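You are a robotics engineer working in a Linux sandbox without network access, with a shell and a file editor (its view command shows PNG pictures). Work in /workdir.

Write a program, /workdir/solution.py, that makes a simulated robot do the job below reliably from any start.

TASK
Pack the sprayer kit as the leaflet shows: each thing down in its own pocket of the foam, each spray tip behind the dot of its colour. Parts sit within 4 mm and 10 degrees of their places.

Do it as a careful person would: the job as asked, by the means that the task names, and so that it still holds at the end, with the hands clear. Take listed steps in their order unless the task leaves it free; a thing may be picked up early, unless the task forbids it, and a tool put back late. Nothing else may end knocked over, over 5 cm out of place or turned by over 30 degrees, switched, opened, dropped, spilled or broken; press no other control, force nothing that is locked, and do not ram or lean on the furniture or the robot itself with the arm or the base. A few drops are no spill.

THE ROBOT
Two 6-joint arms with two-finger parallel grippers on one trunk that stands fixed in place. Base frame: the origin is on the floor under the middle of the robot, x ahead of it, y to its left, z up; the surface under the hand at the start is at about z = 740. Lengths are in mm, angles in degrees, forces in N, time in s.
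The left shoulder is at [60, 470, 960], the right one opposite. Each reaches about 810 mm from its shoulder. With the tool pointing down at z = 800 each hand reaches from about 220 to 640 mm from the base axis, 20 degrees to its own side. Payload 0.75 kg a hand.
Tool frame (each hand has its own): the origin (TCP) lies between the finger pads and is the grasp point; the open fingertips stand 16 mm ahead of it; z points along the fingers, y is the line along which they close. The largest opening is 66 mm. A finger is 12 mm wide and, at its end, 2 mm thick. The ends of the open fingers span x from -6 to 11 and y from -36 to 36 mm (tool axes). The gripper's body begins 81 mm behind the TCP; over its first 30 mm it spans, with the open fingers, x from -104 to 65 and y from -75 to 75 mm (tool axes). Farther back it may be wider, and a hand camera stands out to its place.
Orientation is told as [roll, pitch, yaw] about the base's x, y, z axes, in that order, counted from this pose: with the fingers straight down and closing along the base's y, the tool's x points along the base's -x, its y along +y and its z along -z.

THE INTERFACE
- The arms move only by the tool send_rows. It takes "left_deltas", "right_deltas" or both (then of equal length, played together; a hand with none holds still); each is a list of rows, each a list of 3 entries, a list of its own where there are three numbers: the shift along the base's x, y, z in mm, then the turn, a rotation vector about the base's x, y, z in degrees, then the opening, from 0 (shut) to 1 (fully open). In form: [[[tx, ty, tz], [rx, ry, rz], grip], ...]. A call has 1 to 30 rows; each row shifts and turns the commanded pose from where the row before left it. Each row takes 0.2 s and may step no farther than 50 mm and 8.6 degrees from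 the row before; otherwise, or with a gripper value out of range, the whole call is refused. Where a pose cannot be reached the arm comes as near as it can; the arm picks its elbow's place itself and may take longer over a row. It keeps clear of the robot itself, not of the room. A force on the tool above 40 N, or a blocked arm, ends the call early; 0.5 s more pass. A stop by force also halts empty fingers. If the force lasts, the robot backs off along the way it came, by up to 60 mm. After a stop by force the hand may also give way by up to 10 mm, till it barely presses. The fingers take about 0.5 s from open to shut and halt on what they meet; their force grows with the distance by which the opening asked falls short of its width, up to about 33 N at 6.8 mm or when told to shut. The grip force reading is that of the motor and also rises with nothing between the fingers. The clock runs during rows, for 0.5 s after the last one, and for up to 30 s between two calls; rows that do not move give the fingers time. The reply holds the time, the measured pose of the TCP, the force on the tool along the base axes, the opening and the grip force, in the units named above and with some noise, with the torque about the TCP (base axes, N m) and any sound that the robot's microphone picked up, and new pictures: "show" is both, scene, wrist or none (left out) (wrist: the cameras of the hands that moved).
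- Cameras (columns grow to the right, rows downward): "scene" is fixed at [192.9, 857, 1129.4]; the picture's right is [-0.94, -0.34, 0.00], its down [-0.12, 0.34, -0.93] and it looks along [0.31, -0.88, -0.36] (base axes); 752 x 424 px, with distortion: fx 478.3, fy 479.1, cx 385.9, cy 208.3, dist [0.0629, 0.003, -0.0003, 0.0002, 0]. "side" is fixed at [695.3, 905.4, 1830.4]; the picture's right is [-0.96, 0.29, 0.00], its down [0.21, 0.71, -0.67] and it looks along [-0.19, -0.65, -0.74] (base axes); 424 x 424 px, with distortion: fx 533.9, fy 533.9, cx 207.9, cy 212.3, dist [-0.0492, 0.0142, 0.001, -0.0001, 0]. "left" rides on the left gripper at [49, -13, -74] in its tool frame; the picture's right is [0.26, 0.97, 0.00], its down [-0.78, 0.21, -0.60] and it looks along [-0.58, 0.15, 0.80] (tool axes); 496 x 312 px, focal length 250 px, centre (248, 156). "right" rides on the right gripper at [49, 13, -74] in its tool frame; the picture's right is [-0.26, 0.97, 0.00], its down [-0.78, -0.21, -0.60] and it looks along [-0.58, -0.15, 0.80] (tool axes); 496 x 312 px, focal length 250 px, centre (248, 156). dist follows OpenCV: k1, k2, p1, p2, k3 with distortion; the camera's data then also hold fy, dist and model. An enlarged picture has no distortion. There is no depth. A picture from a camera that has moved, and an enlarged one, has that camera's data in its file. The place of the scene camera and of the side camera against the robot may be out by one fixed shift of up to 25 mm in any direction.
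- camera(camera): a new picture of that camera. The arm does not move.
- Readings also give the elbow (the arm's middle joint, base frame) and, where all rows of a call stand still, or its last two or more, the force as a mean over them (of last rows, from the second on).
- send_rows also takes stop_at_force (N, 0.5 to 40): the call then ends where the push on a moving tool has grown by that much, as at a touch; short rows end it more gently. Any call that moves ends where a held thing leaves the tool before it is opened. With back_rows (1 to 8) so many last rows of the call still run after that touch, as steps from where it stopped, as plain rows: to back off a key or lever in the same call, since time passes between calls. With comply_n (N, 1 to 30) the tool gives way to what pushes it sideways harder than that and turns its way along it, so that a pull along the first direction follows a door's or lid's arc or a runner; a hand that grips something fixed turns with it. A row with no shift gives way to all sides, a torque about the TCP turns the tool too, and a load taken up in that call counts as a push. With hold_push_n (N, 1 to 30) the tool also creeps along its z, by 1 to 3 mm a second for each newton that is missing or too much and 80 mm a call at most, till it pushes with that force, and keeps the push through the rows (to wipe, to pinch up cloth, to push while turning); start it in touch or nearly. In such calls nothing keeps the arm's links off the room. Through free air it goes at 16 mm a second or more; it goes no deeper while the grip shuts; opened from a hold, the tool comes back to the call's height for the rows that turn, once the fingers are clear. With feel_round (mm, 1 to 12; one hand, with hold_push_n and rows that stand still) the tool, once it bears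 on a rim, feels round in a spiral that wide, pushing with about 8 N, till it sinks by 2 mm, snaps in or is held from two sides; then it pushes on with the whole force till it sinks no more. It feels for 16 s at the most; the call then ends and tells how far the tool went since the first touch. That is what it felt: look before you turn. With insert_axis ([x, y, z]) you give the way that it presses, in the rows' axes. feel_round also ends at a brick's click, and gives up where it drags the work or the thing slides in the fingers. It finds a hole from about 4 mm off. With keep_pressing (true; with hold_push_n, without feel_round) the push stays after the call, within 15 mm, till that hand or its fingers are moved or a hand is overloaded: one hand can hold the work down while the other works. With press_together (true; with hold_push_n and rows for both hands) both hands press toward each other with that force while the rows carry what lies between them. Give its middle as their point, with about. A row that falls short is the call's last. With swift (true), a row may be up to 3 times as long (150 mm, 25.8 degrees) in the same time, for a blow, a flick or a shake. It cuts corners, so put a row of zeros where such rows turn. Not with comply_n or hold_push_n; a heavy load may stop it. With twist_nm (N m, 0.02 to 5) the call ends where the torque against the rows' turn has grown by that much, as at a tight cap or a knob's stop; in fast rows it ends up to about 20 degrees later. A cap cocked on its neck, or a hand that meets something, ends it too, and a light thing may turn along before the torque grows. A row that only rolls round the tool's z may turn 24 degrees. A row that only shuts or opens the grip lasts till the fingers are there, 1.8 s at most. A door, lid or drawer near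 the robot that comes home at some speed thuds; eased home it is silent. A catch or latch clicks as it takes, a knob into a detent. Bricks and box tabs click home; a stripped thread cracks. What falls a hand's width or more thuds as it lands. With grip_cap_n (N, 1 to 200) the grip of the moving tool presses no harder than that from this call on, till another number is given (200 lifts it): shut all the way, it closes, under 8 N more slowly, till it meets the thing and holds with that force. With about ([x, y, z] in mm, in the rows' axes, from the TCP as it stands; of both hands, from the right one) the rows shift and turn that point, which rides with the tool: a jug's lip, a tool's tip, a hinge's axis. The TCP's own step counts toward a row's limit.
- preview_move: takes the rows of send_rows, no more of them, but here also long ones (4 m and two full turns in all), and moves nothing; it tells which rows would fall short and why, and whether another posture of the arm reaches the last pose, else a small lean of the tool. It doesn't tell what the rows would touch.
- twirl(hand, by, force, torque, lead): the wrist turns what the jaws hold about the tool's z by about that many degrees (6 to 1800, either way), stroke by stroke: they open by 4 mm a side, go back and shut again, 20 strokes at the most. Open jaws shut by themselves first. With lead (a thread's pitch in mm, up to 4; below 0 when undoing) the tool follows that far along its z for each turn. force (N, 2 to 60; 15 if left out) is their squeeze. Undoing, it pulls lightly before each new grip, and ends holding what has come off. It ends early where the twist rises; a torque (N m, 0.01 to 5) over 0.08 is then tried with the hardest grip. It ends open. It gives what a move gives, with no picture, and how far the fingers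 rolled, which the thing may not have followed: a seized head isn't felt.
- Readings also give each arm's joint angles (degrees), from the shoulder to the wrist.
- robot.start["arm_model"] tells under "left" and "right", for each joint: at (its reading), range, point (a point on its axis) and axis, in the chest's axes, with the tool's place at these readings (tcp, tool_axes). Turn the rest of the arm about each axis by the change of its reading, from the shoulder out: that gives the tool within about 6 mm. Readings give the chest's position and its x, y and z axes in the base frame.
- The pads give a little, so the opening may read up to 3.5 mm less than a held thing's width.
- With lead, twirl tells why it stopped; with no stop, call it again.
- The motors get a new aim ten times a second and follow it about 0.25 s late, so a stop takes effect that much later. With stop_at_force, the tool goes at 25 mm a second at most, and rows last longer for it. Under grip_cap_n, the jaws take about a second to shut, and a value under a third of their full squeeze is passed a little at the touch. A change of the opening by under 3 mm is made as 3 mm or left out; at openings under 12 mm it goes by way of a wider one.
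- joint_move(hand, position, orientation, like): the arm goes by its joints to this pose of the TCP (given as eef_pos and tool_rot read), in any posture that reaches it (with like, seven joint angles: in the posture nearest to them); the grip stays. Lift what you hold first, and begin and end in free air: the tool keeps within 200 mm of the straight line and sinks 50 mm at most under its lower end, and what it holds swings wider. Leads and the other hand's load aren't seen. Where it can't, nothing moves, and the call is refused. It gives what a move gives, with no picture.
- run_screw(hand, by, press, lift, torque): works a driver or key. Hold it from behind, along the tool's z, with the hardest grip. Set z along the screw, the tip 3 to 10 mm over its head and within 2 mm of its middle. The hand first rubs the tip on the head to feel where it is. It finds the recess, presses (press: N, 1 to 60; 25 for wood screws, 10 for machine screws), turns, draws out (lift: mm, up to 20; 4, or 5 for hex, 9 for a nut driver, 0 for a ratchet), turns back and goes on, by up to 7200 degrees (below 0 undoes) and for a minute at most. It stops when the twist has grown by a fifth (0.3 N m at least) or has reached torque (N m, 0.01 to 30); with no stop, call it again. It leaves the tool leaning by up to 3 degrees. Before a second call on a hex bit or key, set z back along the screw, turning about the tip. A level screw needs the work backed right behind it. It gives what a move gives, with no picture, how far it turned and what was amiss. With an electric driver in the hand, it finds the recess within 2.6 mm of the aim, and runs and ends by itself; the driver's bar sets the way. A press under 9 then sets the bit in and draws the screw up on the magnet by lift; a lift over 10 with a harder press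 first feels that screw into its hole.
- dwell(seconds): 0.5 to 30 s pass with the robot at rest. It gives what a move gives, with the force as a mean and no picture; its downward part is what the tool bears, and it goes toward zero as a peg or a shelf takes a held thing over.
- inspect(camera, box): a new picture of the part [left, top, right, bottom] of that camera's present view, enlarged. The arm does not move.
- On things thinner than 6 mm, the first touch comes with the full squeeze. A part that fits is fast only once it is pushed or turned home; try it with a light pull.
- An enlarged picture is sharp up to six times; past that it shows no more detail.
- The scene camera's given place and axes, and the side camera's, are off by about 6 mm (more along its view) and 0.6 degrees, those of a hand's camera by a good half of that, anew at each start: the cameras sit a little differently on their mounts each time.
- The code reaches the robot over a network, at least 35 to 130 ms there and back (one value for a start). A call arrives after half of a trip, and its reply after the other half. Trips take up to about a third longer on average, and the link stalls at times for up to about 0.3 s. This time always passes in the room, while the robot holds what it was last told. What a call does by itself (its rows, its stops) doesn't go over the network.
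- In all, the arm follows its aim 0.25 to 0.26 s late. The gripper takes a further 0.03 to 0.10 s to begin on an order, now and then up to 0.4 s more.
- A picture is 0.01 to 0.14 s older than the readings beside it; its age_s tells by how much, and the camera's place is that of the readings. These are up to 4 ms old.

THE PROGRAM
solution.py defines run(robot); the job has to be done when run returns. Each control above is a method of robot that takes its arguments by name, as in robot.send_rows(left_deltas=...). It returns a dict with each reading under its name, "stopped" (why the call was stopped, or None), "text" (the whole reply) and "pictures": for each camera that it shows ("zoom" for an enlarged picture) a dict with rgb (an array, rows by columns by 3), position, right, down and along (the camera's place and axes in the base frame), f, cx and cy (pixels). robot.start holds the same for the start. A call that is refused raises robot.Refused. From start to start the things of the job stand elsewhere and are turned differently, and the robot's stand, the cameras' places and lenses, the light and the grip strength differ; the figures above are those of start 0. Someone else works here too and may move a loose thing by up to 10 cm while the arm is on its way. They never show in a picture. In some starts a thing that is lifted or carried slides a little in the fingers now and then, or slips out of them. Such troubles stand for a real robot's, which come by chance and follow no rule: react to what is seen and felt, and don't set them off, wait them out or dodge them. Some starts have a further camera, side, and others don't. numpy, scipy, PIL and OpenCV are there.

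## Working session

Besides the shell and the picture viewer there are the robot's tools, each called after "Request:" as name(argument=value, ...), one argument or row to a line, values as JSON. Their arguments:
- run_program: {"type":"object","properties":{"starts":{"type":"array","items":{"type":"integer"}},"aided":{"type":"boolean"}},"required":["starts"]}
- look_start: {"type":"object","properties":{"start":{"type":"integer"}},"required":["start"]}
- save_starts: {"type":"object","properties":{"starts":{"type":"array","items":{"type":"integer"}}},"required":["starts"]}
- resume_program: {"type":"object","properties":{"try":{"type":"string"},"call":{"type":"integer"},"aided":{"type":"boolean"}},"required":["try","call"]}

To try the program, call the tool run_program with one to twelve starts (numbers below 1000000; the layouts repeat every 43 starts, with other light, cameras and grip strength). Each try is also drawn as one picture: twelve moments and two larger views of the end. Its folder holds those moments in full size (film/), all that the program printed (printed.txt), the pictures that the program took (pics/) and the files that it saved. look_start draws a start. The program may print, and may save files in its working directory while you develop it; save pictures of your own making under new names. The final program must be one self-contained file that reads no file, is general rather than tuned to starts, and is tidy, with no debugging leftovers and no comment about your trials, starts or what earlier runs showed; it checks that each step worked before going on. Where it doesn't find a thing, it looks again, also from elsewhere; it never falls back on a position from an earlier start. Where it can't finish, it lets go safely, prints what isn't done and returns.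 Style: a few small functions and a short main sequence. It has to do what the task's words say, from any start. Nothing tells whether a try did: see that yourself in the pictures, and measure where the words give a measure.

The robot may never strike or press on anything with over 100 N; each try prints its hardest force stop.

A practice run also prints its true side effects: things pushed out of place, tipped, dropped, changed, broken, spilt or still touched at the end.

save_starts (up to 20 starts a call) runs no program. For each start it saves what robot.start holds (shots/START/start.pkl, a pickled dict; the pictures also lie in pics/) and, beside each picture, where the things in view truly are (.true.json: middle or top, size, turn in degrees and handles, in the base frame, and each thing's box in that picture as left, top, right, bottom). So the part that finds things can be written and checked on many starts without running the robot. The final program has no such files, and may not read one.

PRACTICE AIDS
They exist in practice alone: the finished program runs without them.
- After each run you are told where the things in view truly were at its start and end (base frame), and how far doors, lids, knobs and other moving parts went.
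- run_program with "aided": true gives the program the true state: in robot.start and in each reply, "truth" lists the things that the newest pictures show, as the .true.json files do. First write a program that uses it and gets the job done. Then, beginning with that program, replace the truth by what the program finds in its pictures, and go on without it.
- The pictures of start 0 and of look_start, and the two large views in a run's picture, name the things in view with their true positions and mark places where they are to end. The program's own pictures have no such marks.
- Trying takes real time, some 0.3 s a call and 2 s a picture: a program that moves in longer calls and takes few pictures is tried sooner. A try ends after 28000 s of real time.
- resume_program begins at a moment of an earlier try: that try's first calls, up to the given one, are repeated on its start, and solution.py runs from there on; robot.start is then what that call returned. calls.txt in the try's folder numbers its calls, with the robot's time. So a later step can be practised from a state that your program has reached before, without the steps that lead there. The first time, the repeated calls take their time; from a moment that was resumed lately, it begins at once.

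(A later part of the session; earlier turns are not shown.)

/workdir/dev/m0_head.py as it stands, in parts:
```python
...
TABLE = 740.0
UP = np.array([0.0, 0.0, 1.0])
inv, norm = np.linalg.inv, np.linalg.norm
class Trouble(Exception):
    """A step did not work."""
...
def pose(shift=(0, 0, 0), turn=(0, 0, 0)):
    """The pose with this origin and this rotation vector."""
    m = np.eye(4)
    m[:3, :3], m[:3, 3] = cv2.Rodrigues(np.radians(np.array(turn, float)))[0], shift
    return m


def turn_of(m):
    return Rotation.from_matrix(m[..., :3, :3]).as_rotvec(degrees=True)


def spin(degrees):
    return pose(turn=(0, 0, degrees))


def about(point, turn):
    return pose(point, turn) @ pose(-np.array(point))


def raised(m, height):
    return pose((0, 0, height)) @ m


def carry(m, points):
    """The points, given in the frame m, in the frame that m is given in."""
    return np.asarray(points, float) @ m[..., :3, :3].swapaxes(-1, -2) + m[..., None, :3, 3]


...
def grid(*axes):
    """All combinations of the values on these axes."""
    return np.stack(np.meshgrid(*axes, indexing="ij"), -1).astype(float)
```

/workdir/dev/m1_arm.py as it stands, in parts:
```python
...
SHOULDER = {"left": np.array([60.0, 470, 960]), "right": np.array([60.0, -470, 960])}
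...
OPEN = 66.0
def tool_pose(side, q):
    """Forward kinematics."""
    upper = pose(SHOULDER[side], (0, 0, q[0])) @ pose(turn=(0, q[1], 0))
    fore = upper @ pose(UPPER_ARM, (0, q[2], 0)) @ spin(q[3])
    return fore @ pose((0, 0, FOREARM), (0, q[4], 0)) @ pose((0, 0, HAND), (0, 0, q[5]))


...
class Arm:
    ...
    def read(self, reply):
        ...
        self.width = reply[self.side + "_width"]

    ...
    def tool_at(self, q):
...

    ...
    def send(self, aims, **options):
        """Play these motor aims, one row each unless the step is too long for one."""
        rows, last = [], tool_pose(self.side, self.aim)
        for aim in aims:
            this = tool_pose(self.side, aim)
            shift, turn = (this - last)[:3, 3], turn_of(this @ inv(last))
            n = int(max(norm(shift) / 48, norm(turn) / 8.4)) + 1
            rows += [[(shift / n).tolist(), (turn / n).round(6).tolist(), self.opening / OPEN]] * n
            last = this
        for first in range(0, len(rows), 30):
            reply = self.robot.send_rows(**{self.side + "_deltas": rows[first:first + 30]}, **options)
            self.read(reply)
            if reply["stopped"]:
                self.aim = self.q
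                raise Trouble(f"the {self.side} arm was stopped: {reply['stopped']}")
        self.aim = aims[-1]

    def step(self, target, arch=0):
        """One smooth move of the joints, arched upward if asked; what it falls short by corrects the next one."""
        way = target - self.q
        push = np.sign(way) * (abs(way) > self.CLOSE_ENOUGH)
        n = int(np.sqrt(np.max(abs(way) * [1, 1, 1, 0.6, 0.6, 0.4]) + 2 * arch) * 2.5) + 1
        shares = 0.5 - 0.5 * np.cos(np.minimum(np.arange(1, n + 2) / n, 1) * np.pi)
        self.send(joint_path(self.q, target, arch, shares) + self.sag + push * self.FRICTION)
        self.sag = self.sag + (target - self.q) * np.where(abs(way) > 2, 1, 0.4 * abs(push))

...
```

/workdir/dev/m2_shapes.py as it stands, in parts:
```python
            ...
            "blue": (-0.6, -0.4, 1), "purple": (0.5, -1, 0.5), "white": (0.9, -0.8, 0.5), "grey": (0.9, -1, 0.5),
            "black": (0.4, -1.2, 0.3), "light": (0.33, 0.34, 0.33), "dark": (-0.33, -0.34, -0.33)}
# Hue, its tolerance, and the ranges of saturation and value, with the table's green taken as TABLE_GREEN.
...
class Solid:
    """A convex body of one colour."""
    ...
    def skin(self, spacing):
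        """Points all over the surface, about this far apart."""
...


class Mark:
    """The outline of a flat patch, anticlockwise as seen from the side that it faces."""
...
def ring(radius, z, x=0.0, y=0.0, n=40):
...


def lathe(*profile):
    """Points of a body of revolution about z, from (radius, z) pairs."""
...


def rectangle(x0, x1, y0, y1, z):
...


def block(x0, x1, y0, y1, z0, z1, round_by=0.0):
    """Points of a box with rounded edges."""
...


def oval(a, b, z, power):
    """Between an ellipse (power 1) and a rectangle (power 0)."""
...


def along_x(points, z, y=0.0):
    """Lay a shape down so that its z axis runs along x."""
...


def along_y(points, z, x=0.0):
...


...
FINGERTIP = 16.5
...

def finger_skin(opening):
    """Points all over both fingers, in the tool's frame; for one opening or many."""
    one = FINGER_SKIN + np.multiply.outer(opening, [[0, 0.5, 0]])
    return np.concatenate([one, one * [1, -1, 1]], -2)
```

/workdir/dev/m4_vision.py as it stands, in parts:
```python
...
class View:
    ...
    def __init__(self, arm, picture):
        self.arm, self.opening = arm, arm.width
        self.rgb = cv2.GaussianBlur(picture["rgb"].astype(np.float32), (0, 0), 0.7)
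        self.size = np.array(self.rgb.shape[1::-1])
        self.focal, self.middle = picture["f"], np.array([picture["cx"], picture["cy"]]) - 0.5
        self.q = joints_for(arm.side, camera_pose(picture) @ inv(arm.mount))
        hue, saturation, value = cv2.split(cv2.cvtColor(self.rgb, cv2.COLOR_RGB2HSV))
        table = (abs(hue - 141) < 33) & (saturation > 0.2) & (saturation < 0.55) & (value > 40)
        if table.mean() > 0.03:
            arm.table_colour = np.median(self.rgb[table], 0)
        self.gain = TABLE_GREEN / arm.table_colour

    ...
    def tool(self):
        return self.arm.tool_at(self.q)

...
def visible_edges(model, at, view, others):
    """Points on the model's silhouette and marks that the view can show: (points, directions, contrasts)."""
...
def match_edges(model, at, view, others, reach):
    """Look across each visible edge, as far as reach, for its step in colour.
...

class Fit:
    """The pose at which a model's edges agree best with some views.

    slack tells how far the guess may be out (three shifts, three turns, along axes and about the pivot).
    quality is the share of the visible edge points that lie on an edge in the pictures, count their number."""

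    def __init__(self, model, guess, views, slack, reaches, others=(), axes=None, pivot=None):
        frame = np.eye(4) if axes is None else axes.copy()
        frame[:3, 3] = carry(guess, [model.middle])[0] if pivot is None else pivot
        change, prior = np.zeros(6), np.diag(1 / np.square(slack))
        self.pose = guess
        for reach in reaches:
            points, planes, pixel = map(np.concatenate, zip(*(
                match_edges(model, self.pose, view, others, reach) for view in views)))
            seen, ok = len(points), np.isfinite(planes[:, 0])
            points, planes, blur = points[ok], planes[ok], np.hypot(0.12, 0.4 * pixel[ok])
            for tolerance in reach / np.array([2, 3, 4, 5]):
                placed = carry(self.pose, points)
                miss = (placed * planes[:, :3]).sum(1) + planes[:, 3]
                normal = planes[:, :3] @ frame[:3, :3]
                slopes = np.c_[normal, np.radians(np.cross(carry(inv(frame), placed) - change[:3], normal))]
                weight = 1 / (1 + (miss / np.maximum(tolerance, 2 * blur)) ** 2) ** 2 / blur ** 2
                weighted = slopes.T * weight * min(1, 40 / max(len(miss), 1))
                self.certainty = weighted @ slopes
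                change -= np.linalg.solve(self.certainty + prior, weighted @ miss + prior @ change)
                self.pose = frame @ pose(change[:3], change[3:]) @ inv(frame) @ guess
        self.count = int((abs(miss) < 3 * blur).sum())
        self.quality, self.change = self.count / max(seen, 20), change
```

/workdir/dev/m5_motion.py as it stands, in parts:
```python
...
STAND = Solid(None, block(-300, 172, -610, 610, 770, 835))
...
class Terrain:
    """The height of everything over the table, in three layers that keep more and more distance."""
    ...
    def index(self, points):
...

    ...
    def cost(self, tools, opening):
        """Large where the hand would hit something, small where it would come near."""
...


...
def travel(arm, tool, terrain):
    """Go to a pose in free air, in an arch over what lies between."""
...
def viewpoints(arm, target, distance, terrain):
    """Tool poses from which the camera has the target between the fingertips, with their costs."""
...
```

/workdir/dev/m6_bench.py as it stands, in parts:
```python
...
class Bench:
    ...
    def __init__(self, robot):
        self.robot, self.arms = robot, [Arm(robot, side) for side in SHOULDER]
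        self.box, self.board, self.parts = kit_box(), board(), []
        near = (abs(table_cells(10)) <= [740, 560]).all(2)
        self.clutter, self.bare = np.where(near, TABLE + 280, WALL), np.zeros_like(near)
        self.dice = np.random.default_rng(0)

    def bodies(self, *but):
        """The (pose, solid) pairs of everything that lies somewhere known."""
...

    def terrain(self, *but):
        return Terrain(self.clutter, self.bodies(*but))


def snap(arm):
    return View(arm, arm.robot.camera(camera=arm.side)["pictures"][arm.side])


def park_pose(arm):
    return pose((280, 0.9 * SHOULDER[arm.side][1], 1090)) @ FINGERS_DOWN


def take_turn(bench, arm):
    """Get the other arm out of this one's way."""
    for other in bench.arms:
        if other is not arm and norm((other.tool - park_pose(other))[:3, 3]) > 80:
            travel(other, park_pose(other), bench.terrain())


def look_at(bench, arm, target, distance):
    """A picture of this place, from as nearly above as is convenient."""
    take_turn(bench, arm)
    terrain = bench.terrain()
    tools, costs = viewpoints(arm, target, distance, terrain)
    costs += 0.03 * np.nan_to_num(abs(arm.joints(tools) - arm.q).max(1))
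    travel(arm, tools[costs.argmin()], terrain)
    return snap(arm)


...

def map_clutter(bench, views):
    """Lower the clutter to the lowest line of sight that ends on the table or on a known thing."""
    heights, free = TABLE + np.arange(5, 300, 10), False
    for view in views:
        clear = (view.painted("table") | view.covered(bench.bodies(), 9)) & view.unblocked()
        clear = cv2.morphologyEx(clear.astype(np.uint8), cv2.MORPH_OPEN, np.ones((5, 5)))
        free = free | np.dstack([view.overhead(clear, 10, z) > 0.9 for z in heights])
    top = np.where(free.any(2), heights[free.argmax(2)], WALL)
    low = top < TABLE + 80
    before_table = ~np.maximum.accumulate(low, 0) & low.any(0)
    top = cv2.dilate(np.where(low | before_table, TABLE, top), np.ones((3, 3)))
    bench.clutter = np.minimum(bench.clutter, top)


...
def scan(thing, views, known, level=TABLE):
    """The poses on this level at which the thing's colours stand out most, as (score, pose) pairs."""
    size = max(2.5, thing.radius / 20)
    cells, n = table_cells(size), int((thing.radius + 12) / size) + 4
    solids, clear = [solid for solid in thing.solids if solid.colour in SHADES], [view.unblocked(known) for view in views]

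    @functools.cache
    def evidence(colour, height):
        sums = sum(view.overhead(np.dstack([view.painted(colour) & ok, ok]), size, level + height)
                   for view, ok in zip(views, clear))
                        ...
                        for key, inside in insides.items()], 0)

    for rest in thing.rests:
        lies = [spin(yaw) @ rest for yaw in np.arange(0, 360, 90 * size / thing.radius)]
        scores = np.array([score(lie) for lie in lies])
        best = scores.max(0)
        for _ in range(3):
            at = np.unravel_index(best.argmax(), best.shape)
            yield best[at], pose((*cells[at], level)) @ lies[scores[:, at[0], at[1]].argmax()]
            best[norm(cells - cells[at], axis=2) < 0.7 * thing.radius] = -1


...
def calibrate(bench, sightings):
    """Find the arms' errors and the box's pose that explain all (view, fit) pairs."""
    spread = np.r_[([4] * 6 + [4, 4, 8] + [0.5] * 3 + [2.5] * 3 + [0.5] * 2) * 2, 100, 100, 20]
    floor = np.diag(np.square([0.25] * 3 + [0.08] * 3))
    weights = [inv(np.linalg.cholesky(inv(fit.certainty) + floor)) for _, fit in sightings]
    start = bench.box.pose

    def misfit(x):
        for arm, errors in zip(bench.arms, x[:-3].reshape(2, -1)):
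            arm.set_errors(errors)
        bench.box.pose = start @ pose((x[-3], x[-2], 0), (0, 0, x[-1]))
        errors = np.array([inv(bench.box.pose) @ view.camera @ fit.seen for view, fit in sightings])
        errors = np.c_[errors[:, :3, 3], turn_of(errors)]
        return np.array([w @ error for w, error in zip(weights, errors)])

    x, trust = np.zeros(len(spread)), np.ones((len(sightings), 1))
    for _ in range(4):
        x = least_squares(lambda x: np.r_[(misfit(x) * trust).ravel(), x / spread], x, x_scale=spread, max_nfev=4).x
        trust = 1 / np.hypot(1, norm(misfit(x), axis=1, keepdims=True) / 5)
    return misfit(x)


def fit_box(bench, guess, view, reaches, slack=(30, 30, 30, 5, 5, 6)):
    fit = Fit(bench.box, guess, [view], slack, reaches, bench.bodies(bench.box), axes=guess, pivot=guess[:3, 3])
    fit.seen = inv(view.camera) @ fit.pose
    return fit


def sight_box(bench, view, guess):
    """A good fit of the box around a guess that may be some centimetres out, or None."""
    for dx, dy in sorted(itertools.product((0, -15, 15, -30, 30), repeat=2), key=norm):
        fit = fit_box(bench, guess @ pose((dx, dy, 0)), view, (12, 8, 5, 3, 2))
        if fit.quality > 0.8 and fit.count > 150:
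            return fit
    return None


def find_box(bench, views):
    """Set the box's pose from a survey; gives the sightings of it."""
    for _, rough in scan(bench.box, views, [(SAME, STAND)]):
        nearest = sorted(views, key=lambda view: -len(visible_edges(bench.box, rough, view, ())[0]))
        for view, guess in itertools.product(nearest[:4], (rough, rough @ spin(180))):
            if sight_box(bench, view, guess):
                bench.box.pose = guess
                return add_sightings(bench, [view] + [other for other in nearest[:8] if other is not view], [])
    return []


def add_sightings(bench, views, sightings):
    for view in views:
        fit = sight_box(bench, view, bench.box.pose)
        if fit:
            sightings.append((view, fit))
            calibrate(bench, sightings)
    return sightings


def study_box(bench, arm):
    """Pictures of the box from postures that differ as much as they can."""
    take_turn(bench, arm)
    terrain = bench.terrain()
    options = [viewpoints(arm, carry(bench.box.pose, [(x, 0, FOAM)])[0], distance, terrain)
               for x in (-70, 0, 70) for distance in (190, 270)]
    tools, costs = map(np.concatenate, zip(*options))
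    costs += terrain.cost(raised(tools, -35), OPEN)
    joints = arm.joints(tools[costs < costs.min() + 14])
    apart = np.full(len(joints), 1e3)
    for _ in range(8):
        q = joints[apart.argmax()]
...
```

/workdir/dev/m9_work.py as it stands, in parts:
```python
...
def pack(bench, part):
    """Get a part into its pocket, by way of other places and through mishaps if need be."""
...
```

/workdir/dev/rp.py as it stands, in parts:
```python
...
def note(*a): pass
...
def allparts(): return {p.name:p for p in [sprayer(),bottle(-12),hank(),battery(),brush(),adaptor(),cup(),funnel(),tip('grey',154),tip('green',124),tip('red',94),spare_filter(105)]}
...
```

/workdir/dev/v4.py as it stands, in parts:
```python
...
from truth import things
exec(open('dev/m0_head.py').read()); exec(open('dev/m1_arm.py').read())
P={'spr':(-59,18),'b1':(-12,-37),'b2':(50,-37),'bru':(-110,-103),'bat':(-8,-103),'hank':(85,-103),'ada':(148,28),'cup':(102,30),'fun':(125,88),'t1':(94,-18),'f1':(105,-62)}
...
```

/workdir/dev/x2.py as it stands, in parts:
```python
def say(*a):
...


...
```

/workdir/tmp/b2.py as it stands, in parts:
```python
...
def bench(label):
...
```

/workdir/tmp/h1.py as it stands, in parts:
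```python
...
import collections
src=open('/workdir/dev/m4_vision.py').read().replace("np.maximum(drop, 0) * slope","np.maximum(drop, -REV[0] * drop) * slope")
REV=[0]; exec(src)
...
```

View /workdir/tmp/m.png

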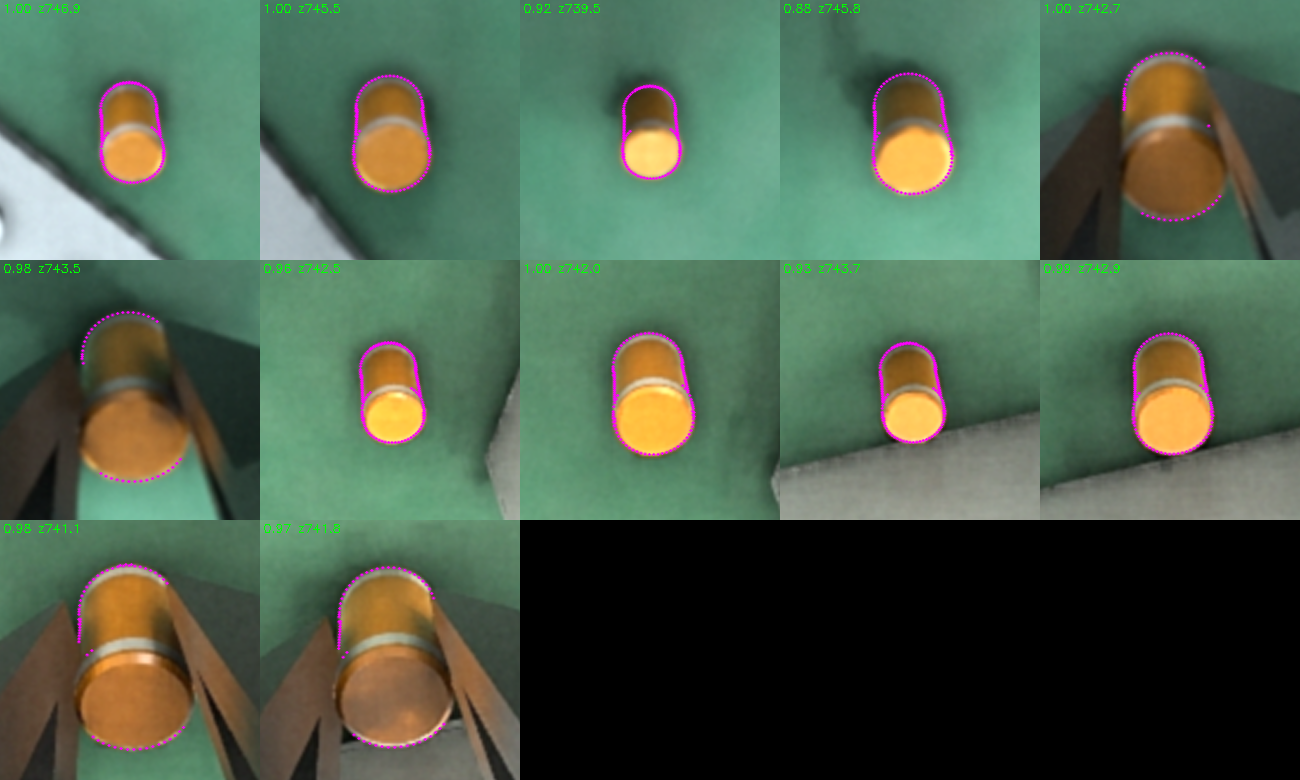

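```bash
cd /workdir && python3 - <<'EOF'
s=open('dev/m4_vision.py').read()
a=s.index("class Fit:")
s=s[:a]+'''class Fit:
    """The pose at which a model's edges agree best with some views.

    slack tells how far the guess may be out: three shifts and three turns, in a frame at the model's middle unless
    another is given. A seventh unknown is the glare that makes things look wider or thinner than they are.
    quality is the share of the visible edge points that lie on an edge in the pictures, count their number."""

    def __init__(self, model, guess, views, slack, reaches, others=(), frame=None, start=(0,) * 6):
        frame = pose(carry(guess, [model.middle])[0]) if frame is None else frame
        change, prior = np.append(start, 0.0), np.diag(1 / np.square([*slack, 0.5]))

        def changed():
            return frame @ pose(change[:3], change[3:6]) @ inv(frame) @ guess

        for reach in reaches:
            points, planes, pixel = map(np.concatenate, zip(*(
                match_edges(model, changed(), view, others, reach) for view in views)))
            seen, ok = len(points), np.isfinite(planes[:, 0])
            points, planes, pixel, blur = points[ok], planes[ok], pixel[ok], np.hypot(0.12, 0.4 * pixel[ok])
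            for tolerance in reach / np.array([2, 3, 4, 5]):
                placed, normal = carry(changed(), points), planes[:, :3] @ frame[:3, :3]
                miss = (placed * planes[:, :3]).sum(1) + planes[:, 3] + change[6] * pixel
                slopes = np.c_[normal, np.radians(np.cross(carry(inv(frame), placed) - change[:3], normal)), pixel]
                weight = 1 / (1 + (miss / np.maximum(tolerance, 2 * blur)) ** 2) ** 2 / blur ** 2
                weighted = slopes.T * weight * min(1, 40 / max(len(miss), 1))
                self.doubt = inv(weighted @ slopes + prior)
                change -= self.doubt @ (weighted @ miss + prior @ change)
        self.pose, self.count = changed(), int((abs(miss) < 3 * blur).sum())
        self.quality, self.change = self.count / max(seen, 20), change


def best_fit(model, guess, views, slack, others=(), frame=None):
    """A fit from the guess or, if that is poor, from one of some starts scattered around it."""
    best = Fit(model, guess, views, slack, (4, 2, 1, 1), others, frame)
    for start in np.random.default_rng(0).normal(0, slack, (16, 6)) * np.linspace(0, 1.5, 16)[:, None]:
        if best.quality < 0.87:
            fit = Fit(model, guess, views, slack, (8, 5, 3, 2, 1), others, frame, start)
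            best = fit if fit.quality > best.quality + 0.05 else best
    return best

'''
open('dev/m4_vision.py','w').write(s)
s=open('dev/m2_shapes.py').read()
s=s.replace('"black": (0.4, -1.2, 0.3)','"black": (0.65, -1.3, 0.45)')
open('dev/m2_shapes.py','w').write(s)
EOF
cat > tmp/b3.py <<'EOF'
exec(open('/workdir/tmp/b2.py').read().split("if __name__")[0])
P=allparts()
for zs in (3,1):
    R={}
    for run,v,n,guess,old in cases:
        g=guess.copy(); z=carry(g,P[n].points)[:,2].min()-TABLE; lv=min((0,8,59),key=lambda l:abs(l-z)); g=raised(g,lv-z)
        f=best_fit(P[n],g,[v],(6,6,zs,1,1,6))
        z=carry(f.pose,P[n].points)[:,2].min()-TABLE
        R.setdefault(n,[]).append((f.quality,z-lv,f.change[6]))
    for n,r in R.items():
        r=np.array(r); print('  %-11s'%n,np.sort(r[:,0])[[0,1,2,3,len(r)//4,len(r)//2]],'z',np.percentile(r[:,1],[0,16,50,84,100]).round(1),'bias',np.percentile(r[:,2],[16,50,84]).round(2))
EOF
python3 tmp/b3.py
```

```text
  sprayer     [0.79 0.83 0.83 0.83 0.84 0.85] z [-0.6 -0.1  0.3  1.1  1.6] bias [0.65 0.84 1.01]
  bottle      [0.23 0.38 0.59 0.93 0.99 1.  ] z [-1.9 -1.2 -0.6  0.4 14.9] bias [0.07 0.22 0.42]
  cable hank  [0.37 0.68 0.76 0.94 0.95 0.97] z [-3.3 -1.4 -0.3  1.3 33.4] bias [-0.09  0.18  0.29]
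  battery     [0.66 0.88 0.9  0.92 0.93 0.97] z [-3.7 -1.2  0.2  1.7 12.4] bias [0.   0.32 0.66]
  brush       [0.96 0.96 0.96 0.97 0.97 0.98] z [-1.3 -0.6  0.1  1.3  2.1] bias [-0.07 -0.01  0.06]
  adaptor     [0.67 0.68 0.86 0.93 0.93 0.97] z [-10.2  -3.2  -1.7  -0.2   0.3] bias [-0.03  0.03  0.31]
  cup         [0.85 0.9  0.9  0.9  0.9  0.96] z [-1.2 -0.3  0.4  2.   2.8] bias [-0.14  0.01  0.21]
  funnel      [0.84 0.85 0.85 0.85 0.86 0.94] z [0.1 1.1 1.7 4.4 5.4] bias [-0.36 -0.09 -0.04]
  grey tip    [0.93 0.97 0.97 0.98 0.98 0.99] z [-2.1  0.6  1.5  2.3  3.3] bias [-0.06 -0.01  0.04]
  green tip   [0.9  0.91 0.92 0.93 0.93 0.96] z [0.4 0.7 1.  2.  3.3] bias [-0.12 -0.07 -0.01]
  red tip     [0.96 0.96 0.97 0.97 0.97 0.98] z [-0.8 -0.4  0.7  1.6  2.4] bias [-0.02  0.02  0.06]
  filter      [0.77 0.77 0.81 0.81 0.86 0.95] z [-4.6 -3.3 -0.4  1.2  3.7] bias [-0.26  0.03  0.45]
  sprayer     [0.79 0.82 0.82 0.83 0.84 0.85] z [-0.5 -0.2  0.3  0.7  1.5] bias [0.72 0.86 1.02]
  bottle      [0.22 0.32 0.55 0.93 1.   1.  ] z [-1.2 -0.9 -0.5  0.2  1.5] bias [0.07 0.19 0.33]
  cable hank  [0.33 0.68 0.77 0.93 0.95 0.97] z [-0.9 -0.7 -0.2  0.2  0.6] bias [-0.01  0.1   0.22]
  battery     [0.65 0.85 0.88 0.89 0.94 0.99] z [-0.7 -0.4 -0.2  0.4  1.9] bias [0.08 0.33 0.51]
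  brush       [0.96 0.96 0.96 0.96 0.96 0.98] z [-0.4 -0.3 -0.   0.3  1.3] bias [-0.05 -0.    0.15]
  adaptor     [0.45 0.53 0.82 0.86 0.93 0.98] z [-1.8 -1.2 -0.7 -0.1  1.6] bias [-0.22 -0.    0.23]
  cup         [0.86 0.9  0.92 0.92 0.92 0.96] z [-0.3 -0.2  0.   0.4  0.6] bias [-0.04  0.18  0.25]
  funnel      [0.83 0.86 0.86 0.87 0.88 0.93] z [-0.   0.2  0.5  1.1  1.3] bias [-0.03  0.05  0.2 ]
  grey tip    [0.93 0.97 0.97 0.98 0.98 0.99] z [-0.7  0.   0.3  0.5  0.9] bias [0.03 0.09 0.16]
  green tip   [0.9  0.92 0.93 0.94 0.94 0.96] z [-0.1  0.1  0.2  0.2  0.6] bias [-0.05 -0.03  0.09]
  red tip     [0.96 0.96 0.97 0.97 0.97 0.98] z [-0.2 -0.2  0.1  0.4  0.5] bias [-0.02  0.09  0.16]
  filter      [0.76 0.8  0.8  0.8  0.87 0.95] z [-1.5 -0.8 -0.2  0.1  0.7] bias [-0.45 -0.19  0.42]
```

```bash
cd /workdir && mkdir -p old && cp dev/m[0-9]_*.py dev/x2.py old/ && python3 - <<'EOF'
import re
# ---- arm
s=open('dev/m1_arm.py').read()
s=s.replace('''        way = target - self.q
        push =''','''        if np.isnan(target).any():
            raise Trouble(f"the {self.side} arm cannot reach that far")
        way = target - self.q
        push =''')
s=s.replace('''        rows, last = [], tool_pose(self.side, self.aim)
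''','''        if np.isnan(aims).any():
            raise Trouble(f"the {self.side} arm is at full stretch")
        rows, last = [], tool_pose(self.side, self.aim)
''')
open('dev/m1_arm.py','w').write(s)
s=open('dev/m2_shapes.py').read()
s=s.replace("\n\n\n\ndef finger_skin","\n\n\ndef finger_skin")
open('dev/m2_shapes.py','w').write(s+"\n" if not s.endswith("\n\n") else s)
s=open('dev/m4_vision.py').read()
s=s.replace("self.arm, self.opening = arm, arm.width","self.arm, self.opening, self.offset = arm, arm.width, SAME")
s=s.replace("return self.arm.tool_at(self.q)","return self.offset @ self.arm.tool_at(self.q)")
open('dev/m4_vision.py','w').write(s)
EOF
cat > dev/m3_kit.py <<'EOF'

# ---------------------------------------------------------------- the kit

FOAM, RIM = 37.0, 64.0
TIP_COLOURS, TIPS_X, DOTS_Y = ("red", "green", "grey"), (94, 124, 154), -36.5
SAME = np.eye(4)
ANY_SPIN = [spin(a) for a in range(0, 360, 15)]
UPRIGHT, ROLLED, TOPPLED, FLIPPED = (0, 0, 0), (90, 0, 0), (0, 90, 0), (0, 180, 0)


class Thing:
    """Something rigid. rests are the turns in which it can lie, the usual one first. Its pose is None until found."""

    def __init__(self, name, solids, grips=(), marks=(), twins=(SAME,), rests=(UPRIGHT,), spacing=1.5):
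        self.name, self.solids, self.grips, self.marks = name, solids, grips, list(marks)
        self.twins, self.spacing, self.pose = np.array(twins), spacing, None
        self.points = np.vstack([solid.points for solid in solids])
        self.skin = np.vstack([solid.skin(8) for solid in solids])
        self.middle = (self.points.min(0) + self.points.max(0)) / 2
        self.radius = norm(self.points - self.middle, axis=1).max()
        turned = [pose(turn=turn) @ pose(-self.middle) for turn in rests]
        self.rests = [raised(m, -carry(m, self.points)[:, 2].min()) for m in turned]

    @property
    def place(self):
        return carry(self.pose, [self.middle])[0]


class Part(Thing):
    """A thing to pack. seat is its place in the box; twins are the turns that leave it the same."""

    def __init__(self, name, seat, *shape, squeeze=200, **more):
        super().__init__(name, *shape, **more)
        self.seat, self.squeeze = pose(seat), squeeze
        self.last_place, self.doubtful = np.array([450, 0, TABLE]), False

    def lose(self, message):
        self.last_place, self.pose = self.place, None
        raise Trouble(f"the {self.name} {message}")


class Grip:
    """A pose of the tool in a thing's frame, the thing's width there, and how unwelcome it is."""

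    def __init__(self, tool, width, cost=0.0):
        self.tool, self.width, self.cost = tool, width, cost


def pinches(point, width, depth, yaws, cost=0.0, steepest=50):
    """Grips that close on this point at every pitch; the fingertips end depth below it."""
    grips = []
    for yaw, pitch in itertools.product(yaws, range(-steepest, steepest + 1, 5)):
        bite = max((depth - 6 * abs(np.sin(np.radians(pitch)))) / np.cos(np.radians(pitch)), 1.5)
        tool = pose(point) @ spin(yaw) @ pose(turn=(0, 180 + pitch, 0)) @ pose((0, 0, bite - FINGERTIP))
        grips.append(Grip(tool, width, cost))
    return grips


def turned_about(height, turn, grips):
    """These grips, turned about the point at this height in a thing."""
    return [Grip(about((0, 0, height), turn) @ grip.tool, grip.width, grip.cost) for grip in grips]


def either_end(height, grips):
    return grips + turned_about(height / 2, FLIPPED, grips)


def sprayer():
    bars = [block(-92.8, -57.5, -92.6, 35, 7, 47, 3), block(-16.5, -2.2, -82, 35, 7, 47, 3),
            block(-80, -12, -92.6, -72.5, 7, 47, 3), block(-80, -8, 12.5, 35, 7, 47, 3)]
    rear = np.vstack([oval(24.5, 31, -111, 0.8), oval(26.4, 32.8, -109, 0.8), oval(26.4, 32.8, 4, 0.8)])
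    front = np.vstack([oval(24.8, 31.2, 4, 0.8), oval(24.7, 30, 110.6, 0.8)])
    body = [along_x(rear, 27, 59.2), along_x(front, 27, 59.2), along_y(lathe((14, 20), (14, 35)), 27, 60)]
    screws = [Mark("dark", ring(3, 47, x, y)) for x, y in ((-82.7, 19), (-9.3, 19.2), (-82.7, -81.5), (-12.8, -81.4))]
    grips = [grip for y in (-5, -25, -45) for grip in pinches((-9.4, y, 37), 14.3, 9, (90, 270), -0.3 * y)]
    return Part("sprayer", (-49.85, 23.3, 10), [Solid("white", points) for points in body + bars], grips, screws,
                rests=[(2.7, 0, 0)], spacing=3)


def bottle(x):
    solids = [Solid("white", block(-22.1, 22.1, -49.2, 31.3, 0, 44.3, 5.8)),
              Solid("blue", along_y(lathe((14.2, 31.3), (14.2, 49)), 22.1))]
    return Part("bottle", (x, -27.8, 15), solids, pinches((0, -6, 32), 44.2, 9, (90, 270)),
                rests=[UPRIGHT, ROLLED], spacing=2.5)


def hank():
    cable = np.vstack([oval(33.5 - inset, 12 - inset, z, 0.81) for inset, z in ((2, 0), (0, 2), (0, 16.4), (2, 18.3))])
    solids = [Solid("black", cable), Solid("white", block(-10, 10, -12, 12, 0, 17.9))]
    return Part("cable hank", (85, -103, 29), solids, pinches((0, 0, 12), 24, 5, (0, 180)),
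                [Mark("light", rectangle(-10, 10, -12, 12, 17.9))], twins=[SAME, spin(180)])


def battery():
    solids = [Solid("purple", along_x(lathe((8.1, -32.5), (9, -31.6), (9, 19)), 9)),
              Solid("red", along_x(lathe((9, 19), (9, 31.6), (8.1, 32.5)), 9))]
    return Part("battery", (-8, -103, 28), solids, pinches((0, 0, 9), 18, 4.5, (0, 180)),
                twins=[about((0, 0, 9), (roll, 0, 0)) for roll in (0, -12, 12, -24, 24)])


def brush():
    solids = [Solid("orange", block(-45, 21.8, -6.1, 6.1, 0, 16.1, 2.7)),
              Solid("white", block(21.8, 45.1, -5.1, 5.1, 1.2, 15.2, 2))]
    from_the_side = turned_about(8, (-90, 0, 0), pinches((-2, 0, 9), 16.1, 5, (0, 180)))
    return Part("brush", (-110, -103, 30), solids, pinches((-2, 0, 11), 12.2, 5, (0, 180)) + from_the_side,
                rests=[UPRIGHT, ROLLED, (0, -90, 0)])


def adaptor():
    grips = pinches((0, 0, 32), 25.8, 10, (90,)) + pinches((0, 0, 32), 40, 10, (0,), 1)
    return Part("adaptor", (148, 28, 17), [Solid("black", block(-12.9, 12.9, -20, 20, 0, 42, 2.8))],
                either_end(42, grips), [Mark("light", rectangle(-2.5, 2.5, -6.1, 6.1, 42))],
                twins=[SAME, spin(180)], rests=[UPRIGHT, TOPPLED, ROLLED, FLIPPED])


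def cup():
    return Part("cup", (102, 30, 17), [Solid("blue", lathe((18.5, 0), (18.5, 42)))],
                either_end(42, pinches((0, 0, 31), 37, 9, (0,))), [Mark("dark", ring(16.9, 42))],
                twins=ANY_SPIN, rests=[UPRIGHT, TOPPLED, FLIPPED], squeeze=12)


def funnel():
    """Its last rest is no steady one: set down like that, it rocks upright."""
    solids = [Solid("yellow", lathe((25, 0), (25, 9.8), (6, 26))), Solid("yellow", lathe((6, 26), (5, 44)))]
    return Part("funnel", (125, 88, 18), solids, pinches((0, 0, 36), 11, 7, (0,), steepest=80),
                [Mark("dark", ring(3.8, 44))], twins=ANY_SPIN, rests=[UPRIGHT, (0, 120.3, 0), (0, 30, 0)], squeeze=15)


def tip(colour, x):
    return Part(f"{colour} tip", (x, -18, 24.5), [Solid(colour, lathe((8.95, 0), (8.95, 23.7), (5, 30.7)))],
                either_end(30.7, pinches((0, 0, 19), 17.9, 6, (0,))),
                [Mark("light", ring(5, 30.7)), Mark("dark", ring(1.55, 30.7))],
                twins=ANY_SPIN, rests=[UPRIGHT, TOPPLED, FLIPPED], spacing=1)


def spare_filter(x):
    solids = [Solid("orange", lathe((7.9, 0), (8.7, 0.8), (8.7, 31.2), (7.9, 32)))]
    solids += [Solid("light", lathe((9, z), (9, z + 3.5))) for z in (2, 26.5)]
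    return Part("filter", (x, -62, 24), solids, pinches((0, 0, 21), 18, 7, (0,)), spacing=1, rests=[UPRIGHT, TOPPLED],
                twins=ANY_SPIN + [about((0, 0, 16), FLIPPED) @ turn for turn in ANY_SPIN])


def pockets():
    """The pockets' outlines in the box's frame: x runs to the right as the leaflet shows it, y to the sprayer."""
    outlines = [[(-163.1, 49.1), (-144.3, 49.1), (-144.3, -70.3), (-50.5, -70.3), (-50.5, 49.1), (-6.3, 49.1),
                 (-6.3, 37.2), (26.3, 37.2), (26.3, 49.1), (63.4, 49.1), (63.4, 116.9), (-163.1, 116.9)]]
    outlines += [[(x - 23, -78), (x + 23, -78), (x + 23, 4), (x + 15.3, 4), (x + 15.3, 22.4), (x - 15.3, 22.4),
                  (x - 15.3, 4), (x - 23, 4)] for x in (-12, 50)]
    slots = [(-110, -103, 46, 7), (-8, -103, 33.5, 10), (85, -103, 35, 13), (148, 28, 14, 21)]
    holes = [(125, 88, 25.95), (102, 30, 19.45), (105, -62, 9.82), (145, -62, 9.82)] + [(x, -18, 9.82) for x in TIPS_X]
    return ([np.c_[outline, np.full(len(outline), FOAM)] for outline in outlines]
            + [rectangle(x - a, x + a, y - b, y + b, FOAM) for x, y, a, b in slots]
            + [ring(r, FOAM, x, y) for x, y, r in holes])


def kit_box():
    walls = [block(-179, -176, -134, 134, 0, RIM), block(176, 179, -134, 134, 0, RIM),
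             block(-179, 179, -134, -131, 0, RIM), block(-179, 179, 131, 134, 0, RIM)]
    solids = [Solid("foam", block(-176, 176, -131, 131, 0, FOAM))] + [Solid(None, wall) for wall in walls]
    marks = [Mark("dark", outline) for outline in pockets() + [rectangle(-176, 176, -130.9, 130.9, FOAM)]]
    spots = [(x, y, 0) for x in range(-150, 151, 30) for y in (-132.5, 132.5)]
    spots += [(x, y, 90) for y in range(-105, 106, 30) for x in (-177.5, 177.5)]
    grips = [grip for x, y, yaw in spots for grip in pinches((x, y, RIM - 8), 3, 8, (yaw, yaw + 180), steepest=30)]
    return Thing("box", solids, grips, marks + [Mark("light", rectangle(-179, 179, -134, 134, RIM))], spacing=4)


def board():
    return Thing("board", [Solid("grey", block(-110, 110, -52.5, 52.5, 0, 8))], spacing=4)

EOF
python3 - <<'EOF'
s=open('/workdir/dev/m6_bench.py').read()
s=s.replace("""        self.dice = np.random.default_rng(0)
""","""        self.dice, self.box_lost, self.dragged = np.random.default_rng(0), False, np.zeros(3)
""")
s=s.replace('''        return Terrain(self.clutter, self.bodies(*but))

''','''        return Terrain(self.clutter, self.bodies(*but))

    def level_at(self, point):
        """The height of what a part lies on here."""
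        for thing, top in ((self.board, 8), (self.box, FOAM)):
            if thing.pose is not None and (abs(carry(inv(thing.pose), [point])[0]) < thing.points.max(0))[:2].all():
                return TABLE + top
        return TABLE

    def over_box(self, point):
        return self.level_at(point) == TABLE + FOAM

    def contents(self):
        return [part for part in self.parts if part.pose is not None and self.over_box(part.place)]

    def move_box(self, to):
        """Note that the box, and what lies in it, has moved over the table to this pose."""
        change = inv(self.box.pose) @ to
        change = self.box.pose @ pose(change[:3, 3] * [1, 1, 0], turn_of(change) * UP) @ inv(self.box.pose)
        for thing in self.contents() + [self.box]:
            thing.pose = change @ thing.pose

''')
a=s.index("def look_at(bench"); b=s.index("def map_clutter")
s=s[:a]+'''def glance(arm, tool, terrain):
    """A picture from this pose, or from as far as the arm gets toward it."""
    try:
        travel(arm, tool, terrain)
    except Trouble as trouble:
        print(trouble)
    return snap(arm)


def look_around(bench, arm, target, distance, count):
    """Pictures of a place: the first from as nearly above as is convenient, the others from other sides."""
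    take_turn(bench, arm)
    terrain = bench.terrain()
    tools, costs = viewpoints(arm, target, distance, terrain)
    eyes, apart, views = (tools @ arm.lens)[:, :3, 3], np.full(len(tools), distance), []
    for _ in range(count):
        best = (costs + 0.03 * np.nan_to_num(abs(arm.joints(tools) - arm.q).max(1)) - 25 * apart / distance).argmin()
        apart = np.minimum(apart, norm(eyes - eyes[best], axis=1))
        views.append(glance(arm, tools[best], terrain))
    return views


def look_with_either(bench, target, distance, count):
    """The same, by the arm that has the wider choice of places to look from, counting in the way there."""
    def effort(arm):
        costs = viewpoints(arm, target, distance, bench.terrain())[1]
        return np.minimum(costs, 30).mean() + norm(arm.tool[:3, 3] - target) / 80

    return look_around(bench, min(bench.arms, key=effort), target, distance, count)


def survey(bench, distance):
    """Overlapping pictures of all that the arms can reach."""
    route = [(x, y) for x, ys in ((250, (590, 420, 250, 80)), (620, (80, 250, 420, 590)), (440, (590, 420, 250, 60)))
             for y in ys]
    return [look_around(bench, arm, (x, y * np.sign(SHOULDER[arm.side][1]), TABLE), distance, 1)[0]
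            for arm in bench.arms for x, y in route]


'''+s[b:]
s=s.replace('''    """The poses on this level at which the thing's colours stand out most, as (score, pose) pairs."""''','''    """The poses on this level at which the thing's colours stand out most: three for each of its rests."""''')
s=s.replace("yield best[at], pose(","yield pose(")
s=s.replace("inv(fit.certainty) + floor","fit.doubt[:6, :6] + floor")
a=s.index("def fit_box(")
s=s[:a]+'''def sight_box(bench, view, guess):
    """A good fit of the box around a guess that may be some centimetres out, or None."""
    for start in sorted(grid(*[range(-30, 31, 15)] * 2, *[[0]] * 4).reshape(-1, 6), key=norm):
        fit = Fit(bench.box, guess, [view], (30, 30, 30, 5, 5, 6), (12, 8, 5, 3, 2), bench.bodies(bench.box), guess, start)
        if fit.quality > 0.8 and fit.count > 150:
            fit.seen = inv(view.camera) @ fit.pose
            return fit
    return None


def by_sight(thing, at, views, others=()):
    """The views in the order of how well they would show the thing at this pose."""
    return sorted(views, key=lambda view: -len(visible_edges(thing, at, view, others)[0])
                  / norm((view.camera - at)[:3, 3]))


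def find_box(bench, views):
    """Set the box's pose from a survey; gives the sightings of it."""
    for rough in scan(bench.box, views, [(SAME, STAND)]):
        nearest = by_sight(bench.box, rough, views)
        for view, guess in itertools.product(nearest[:4], (rough, rough @ spin(180))):
            if sight_box(bench, view, guess):
                bench.box.pose = guess
                return add_sightings(bench, [view] + [other for other in nearest[:8] if other is not view], [])
    return []


def add_sightings(bench, views, sightings):
    for view in views:
        fit = sight_box(bench, view, bench.box.pose)
        if fit:
            sightings.append((view, fit))
            calibrate(bench, sightings)
    return sightings


def study_box(bench, arm):
    """Pictures of the box from postures that differ as much as they can."""
    take_turn(bench, arm)
    terrain = bench.terrain()
    options = [viewpoints(arm, carry(bench.box.pose, [(x, 0, FOAM)])[0], distance, terrain)
               for x in (-70, 0, 70) for distance in (190, 270)]
    tools, costs = map(np.concatenate, zip(*options))
    costs += terrain.cost(raised(tools, -35), OPEN)
    joints = arm.joints(tools[costs < costs.min() + 14])
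    apart = np.full(len(joints), 1e3)
    for _ in range(8):
        q = joints[apart.argmax()]
        apart = np.minimum(apart, norm((joints - q) * [2, 1.5, 1, 1, 1, 0.5], axis=1))
        yield glance(arm, arm.tool_at(q), terrain)


def box_as_seen(bench, view):
    """The box's pose as the arm that took this picture has it in this posture. Follows the box when it slides."""
    load = view.arm.load
    others = bench.bodies(bench.box) + [(view.tool @ load.held, solid) for solid in (load.solids if load else ())]
    frame = pose(view.tool[:3, 3], turn_of(bench.box.pose))
    fit = Fit(bench.box, bench.box.pose, [view], (3, 3, 2, 0.2, 0.2, 0.7), (6, 4, 2, 1), others, frame)
    say("  box  q %.2f n %d" % (fit.quality, fit.count), fit.change)  # DEV
    note("box", fit.pose)  # DEV
    if fit.quality > 0.55:
        bench.move_box(fit.pose)
        return fit.pose
    if len(visible_edges(bench.box, bench.box.pose, view, others)[0]) > 60:
        bench.box_lost = True
        raise Trouble("the box is not where it was")
    return bench.box.pose


def find_box_again(bench):
    """Look for the box around its last place, with what lies in it."""
    before, contents = bench.box.pose, bench.contents()
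    views = look_with_either(bench, bench.box.place, 380, 3)
    for shift in sorted(grid(*[(0, -75, 75)] * 2, [0]).reshape(-1, 3), key=norm):
        bench.move_box(pose(shift) @ before)
        for view in views:
            fit = sight_box(bench, view, bench.box.pose)
            if fit:
                bench.move_box(fit.pose)
                bench.box_lost = False
                return
    bench.move_box(before)
    raise Trouble("the box is nowhere to be seen")

'''
open('/workdir/dev/m6_bench.py','w').write(s)
EOF
```

```text
(no output)
```

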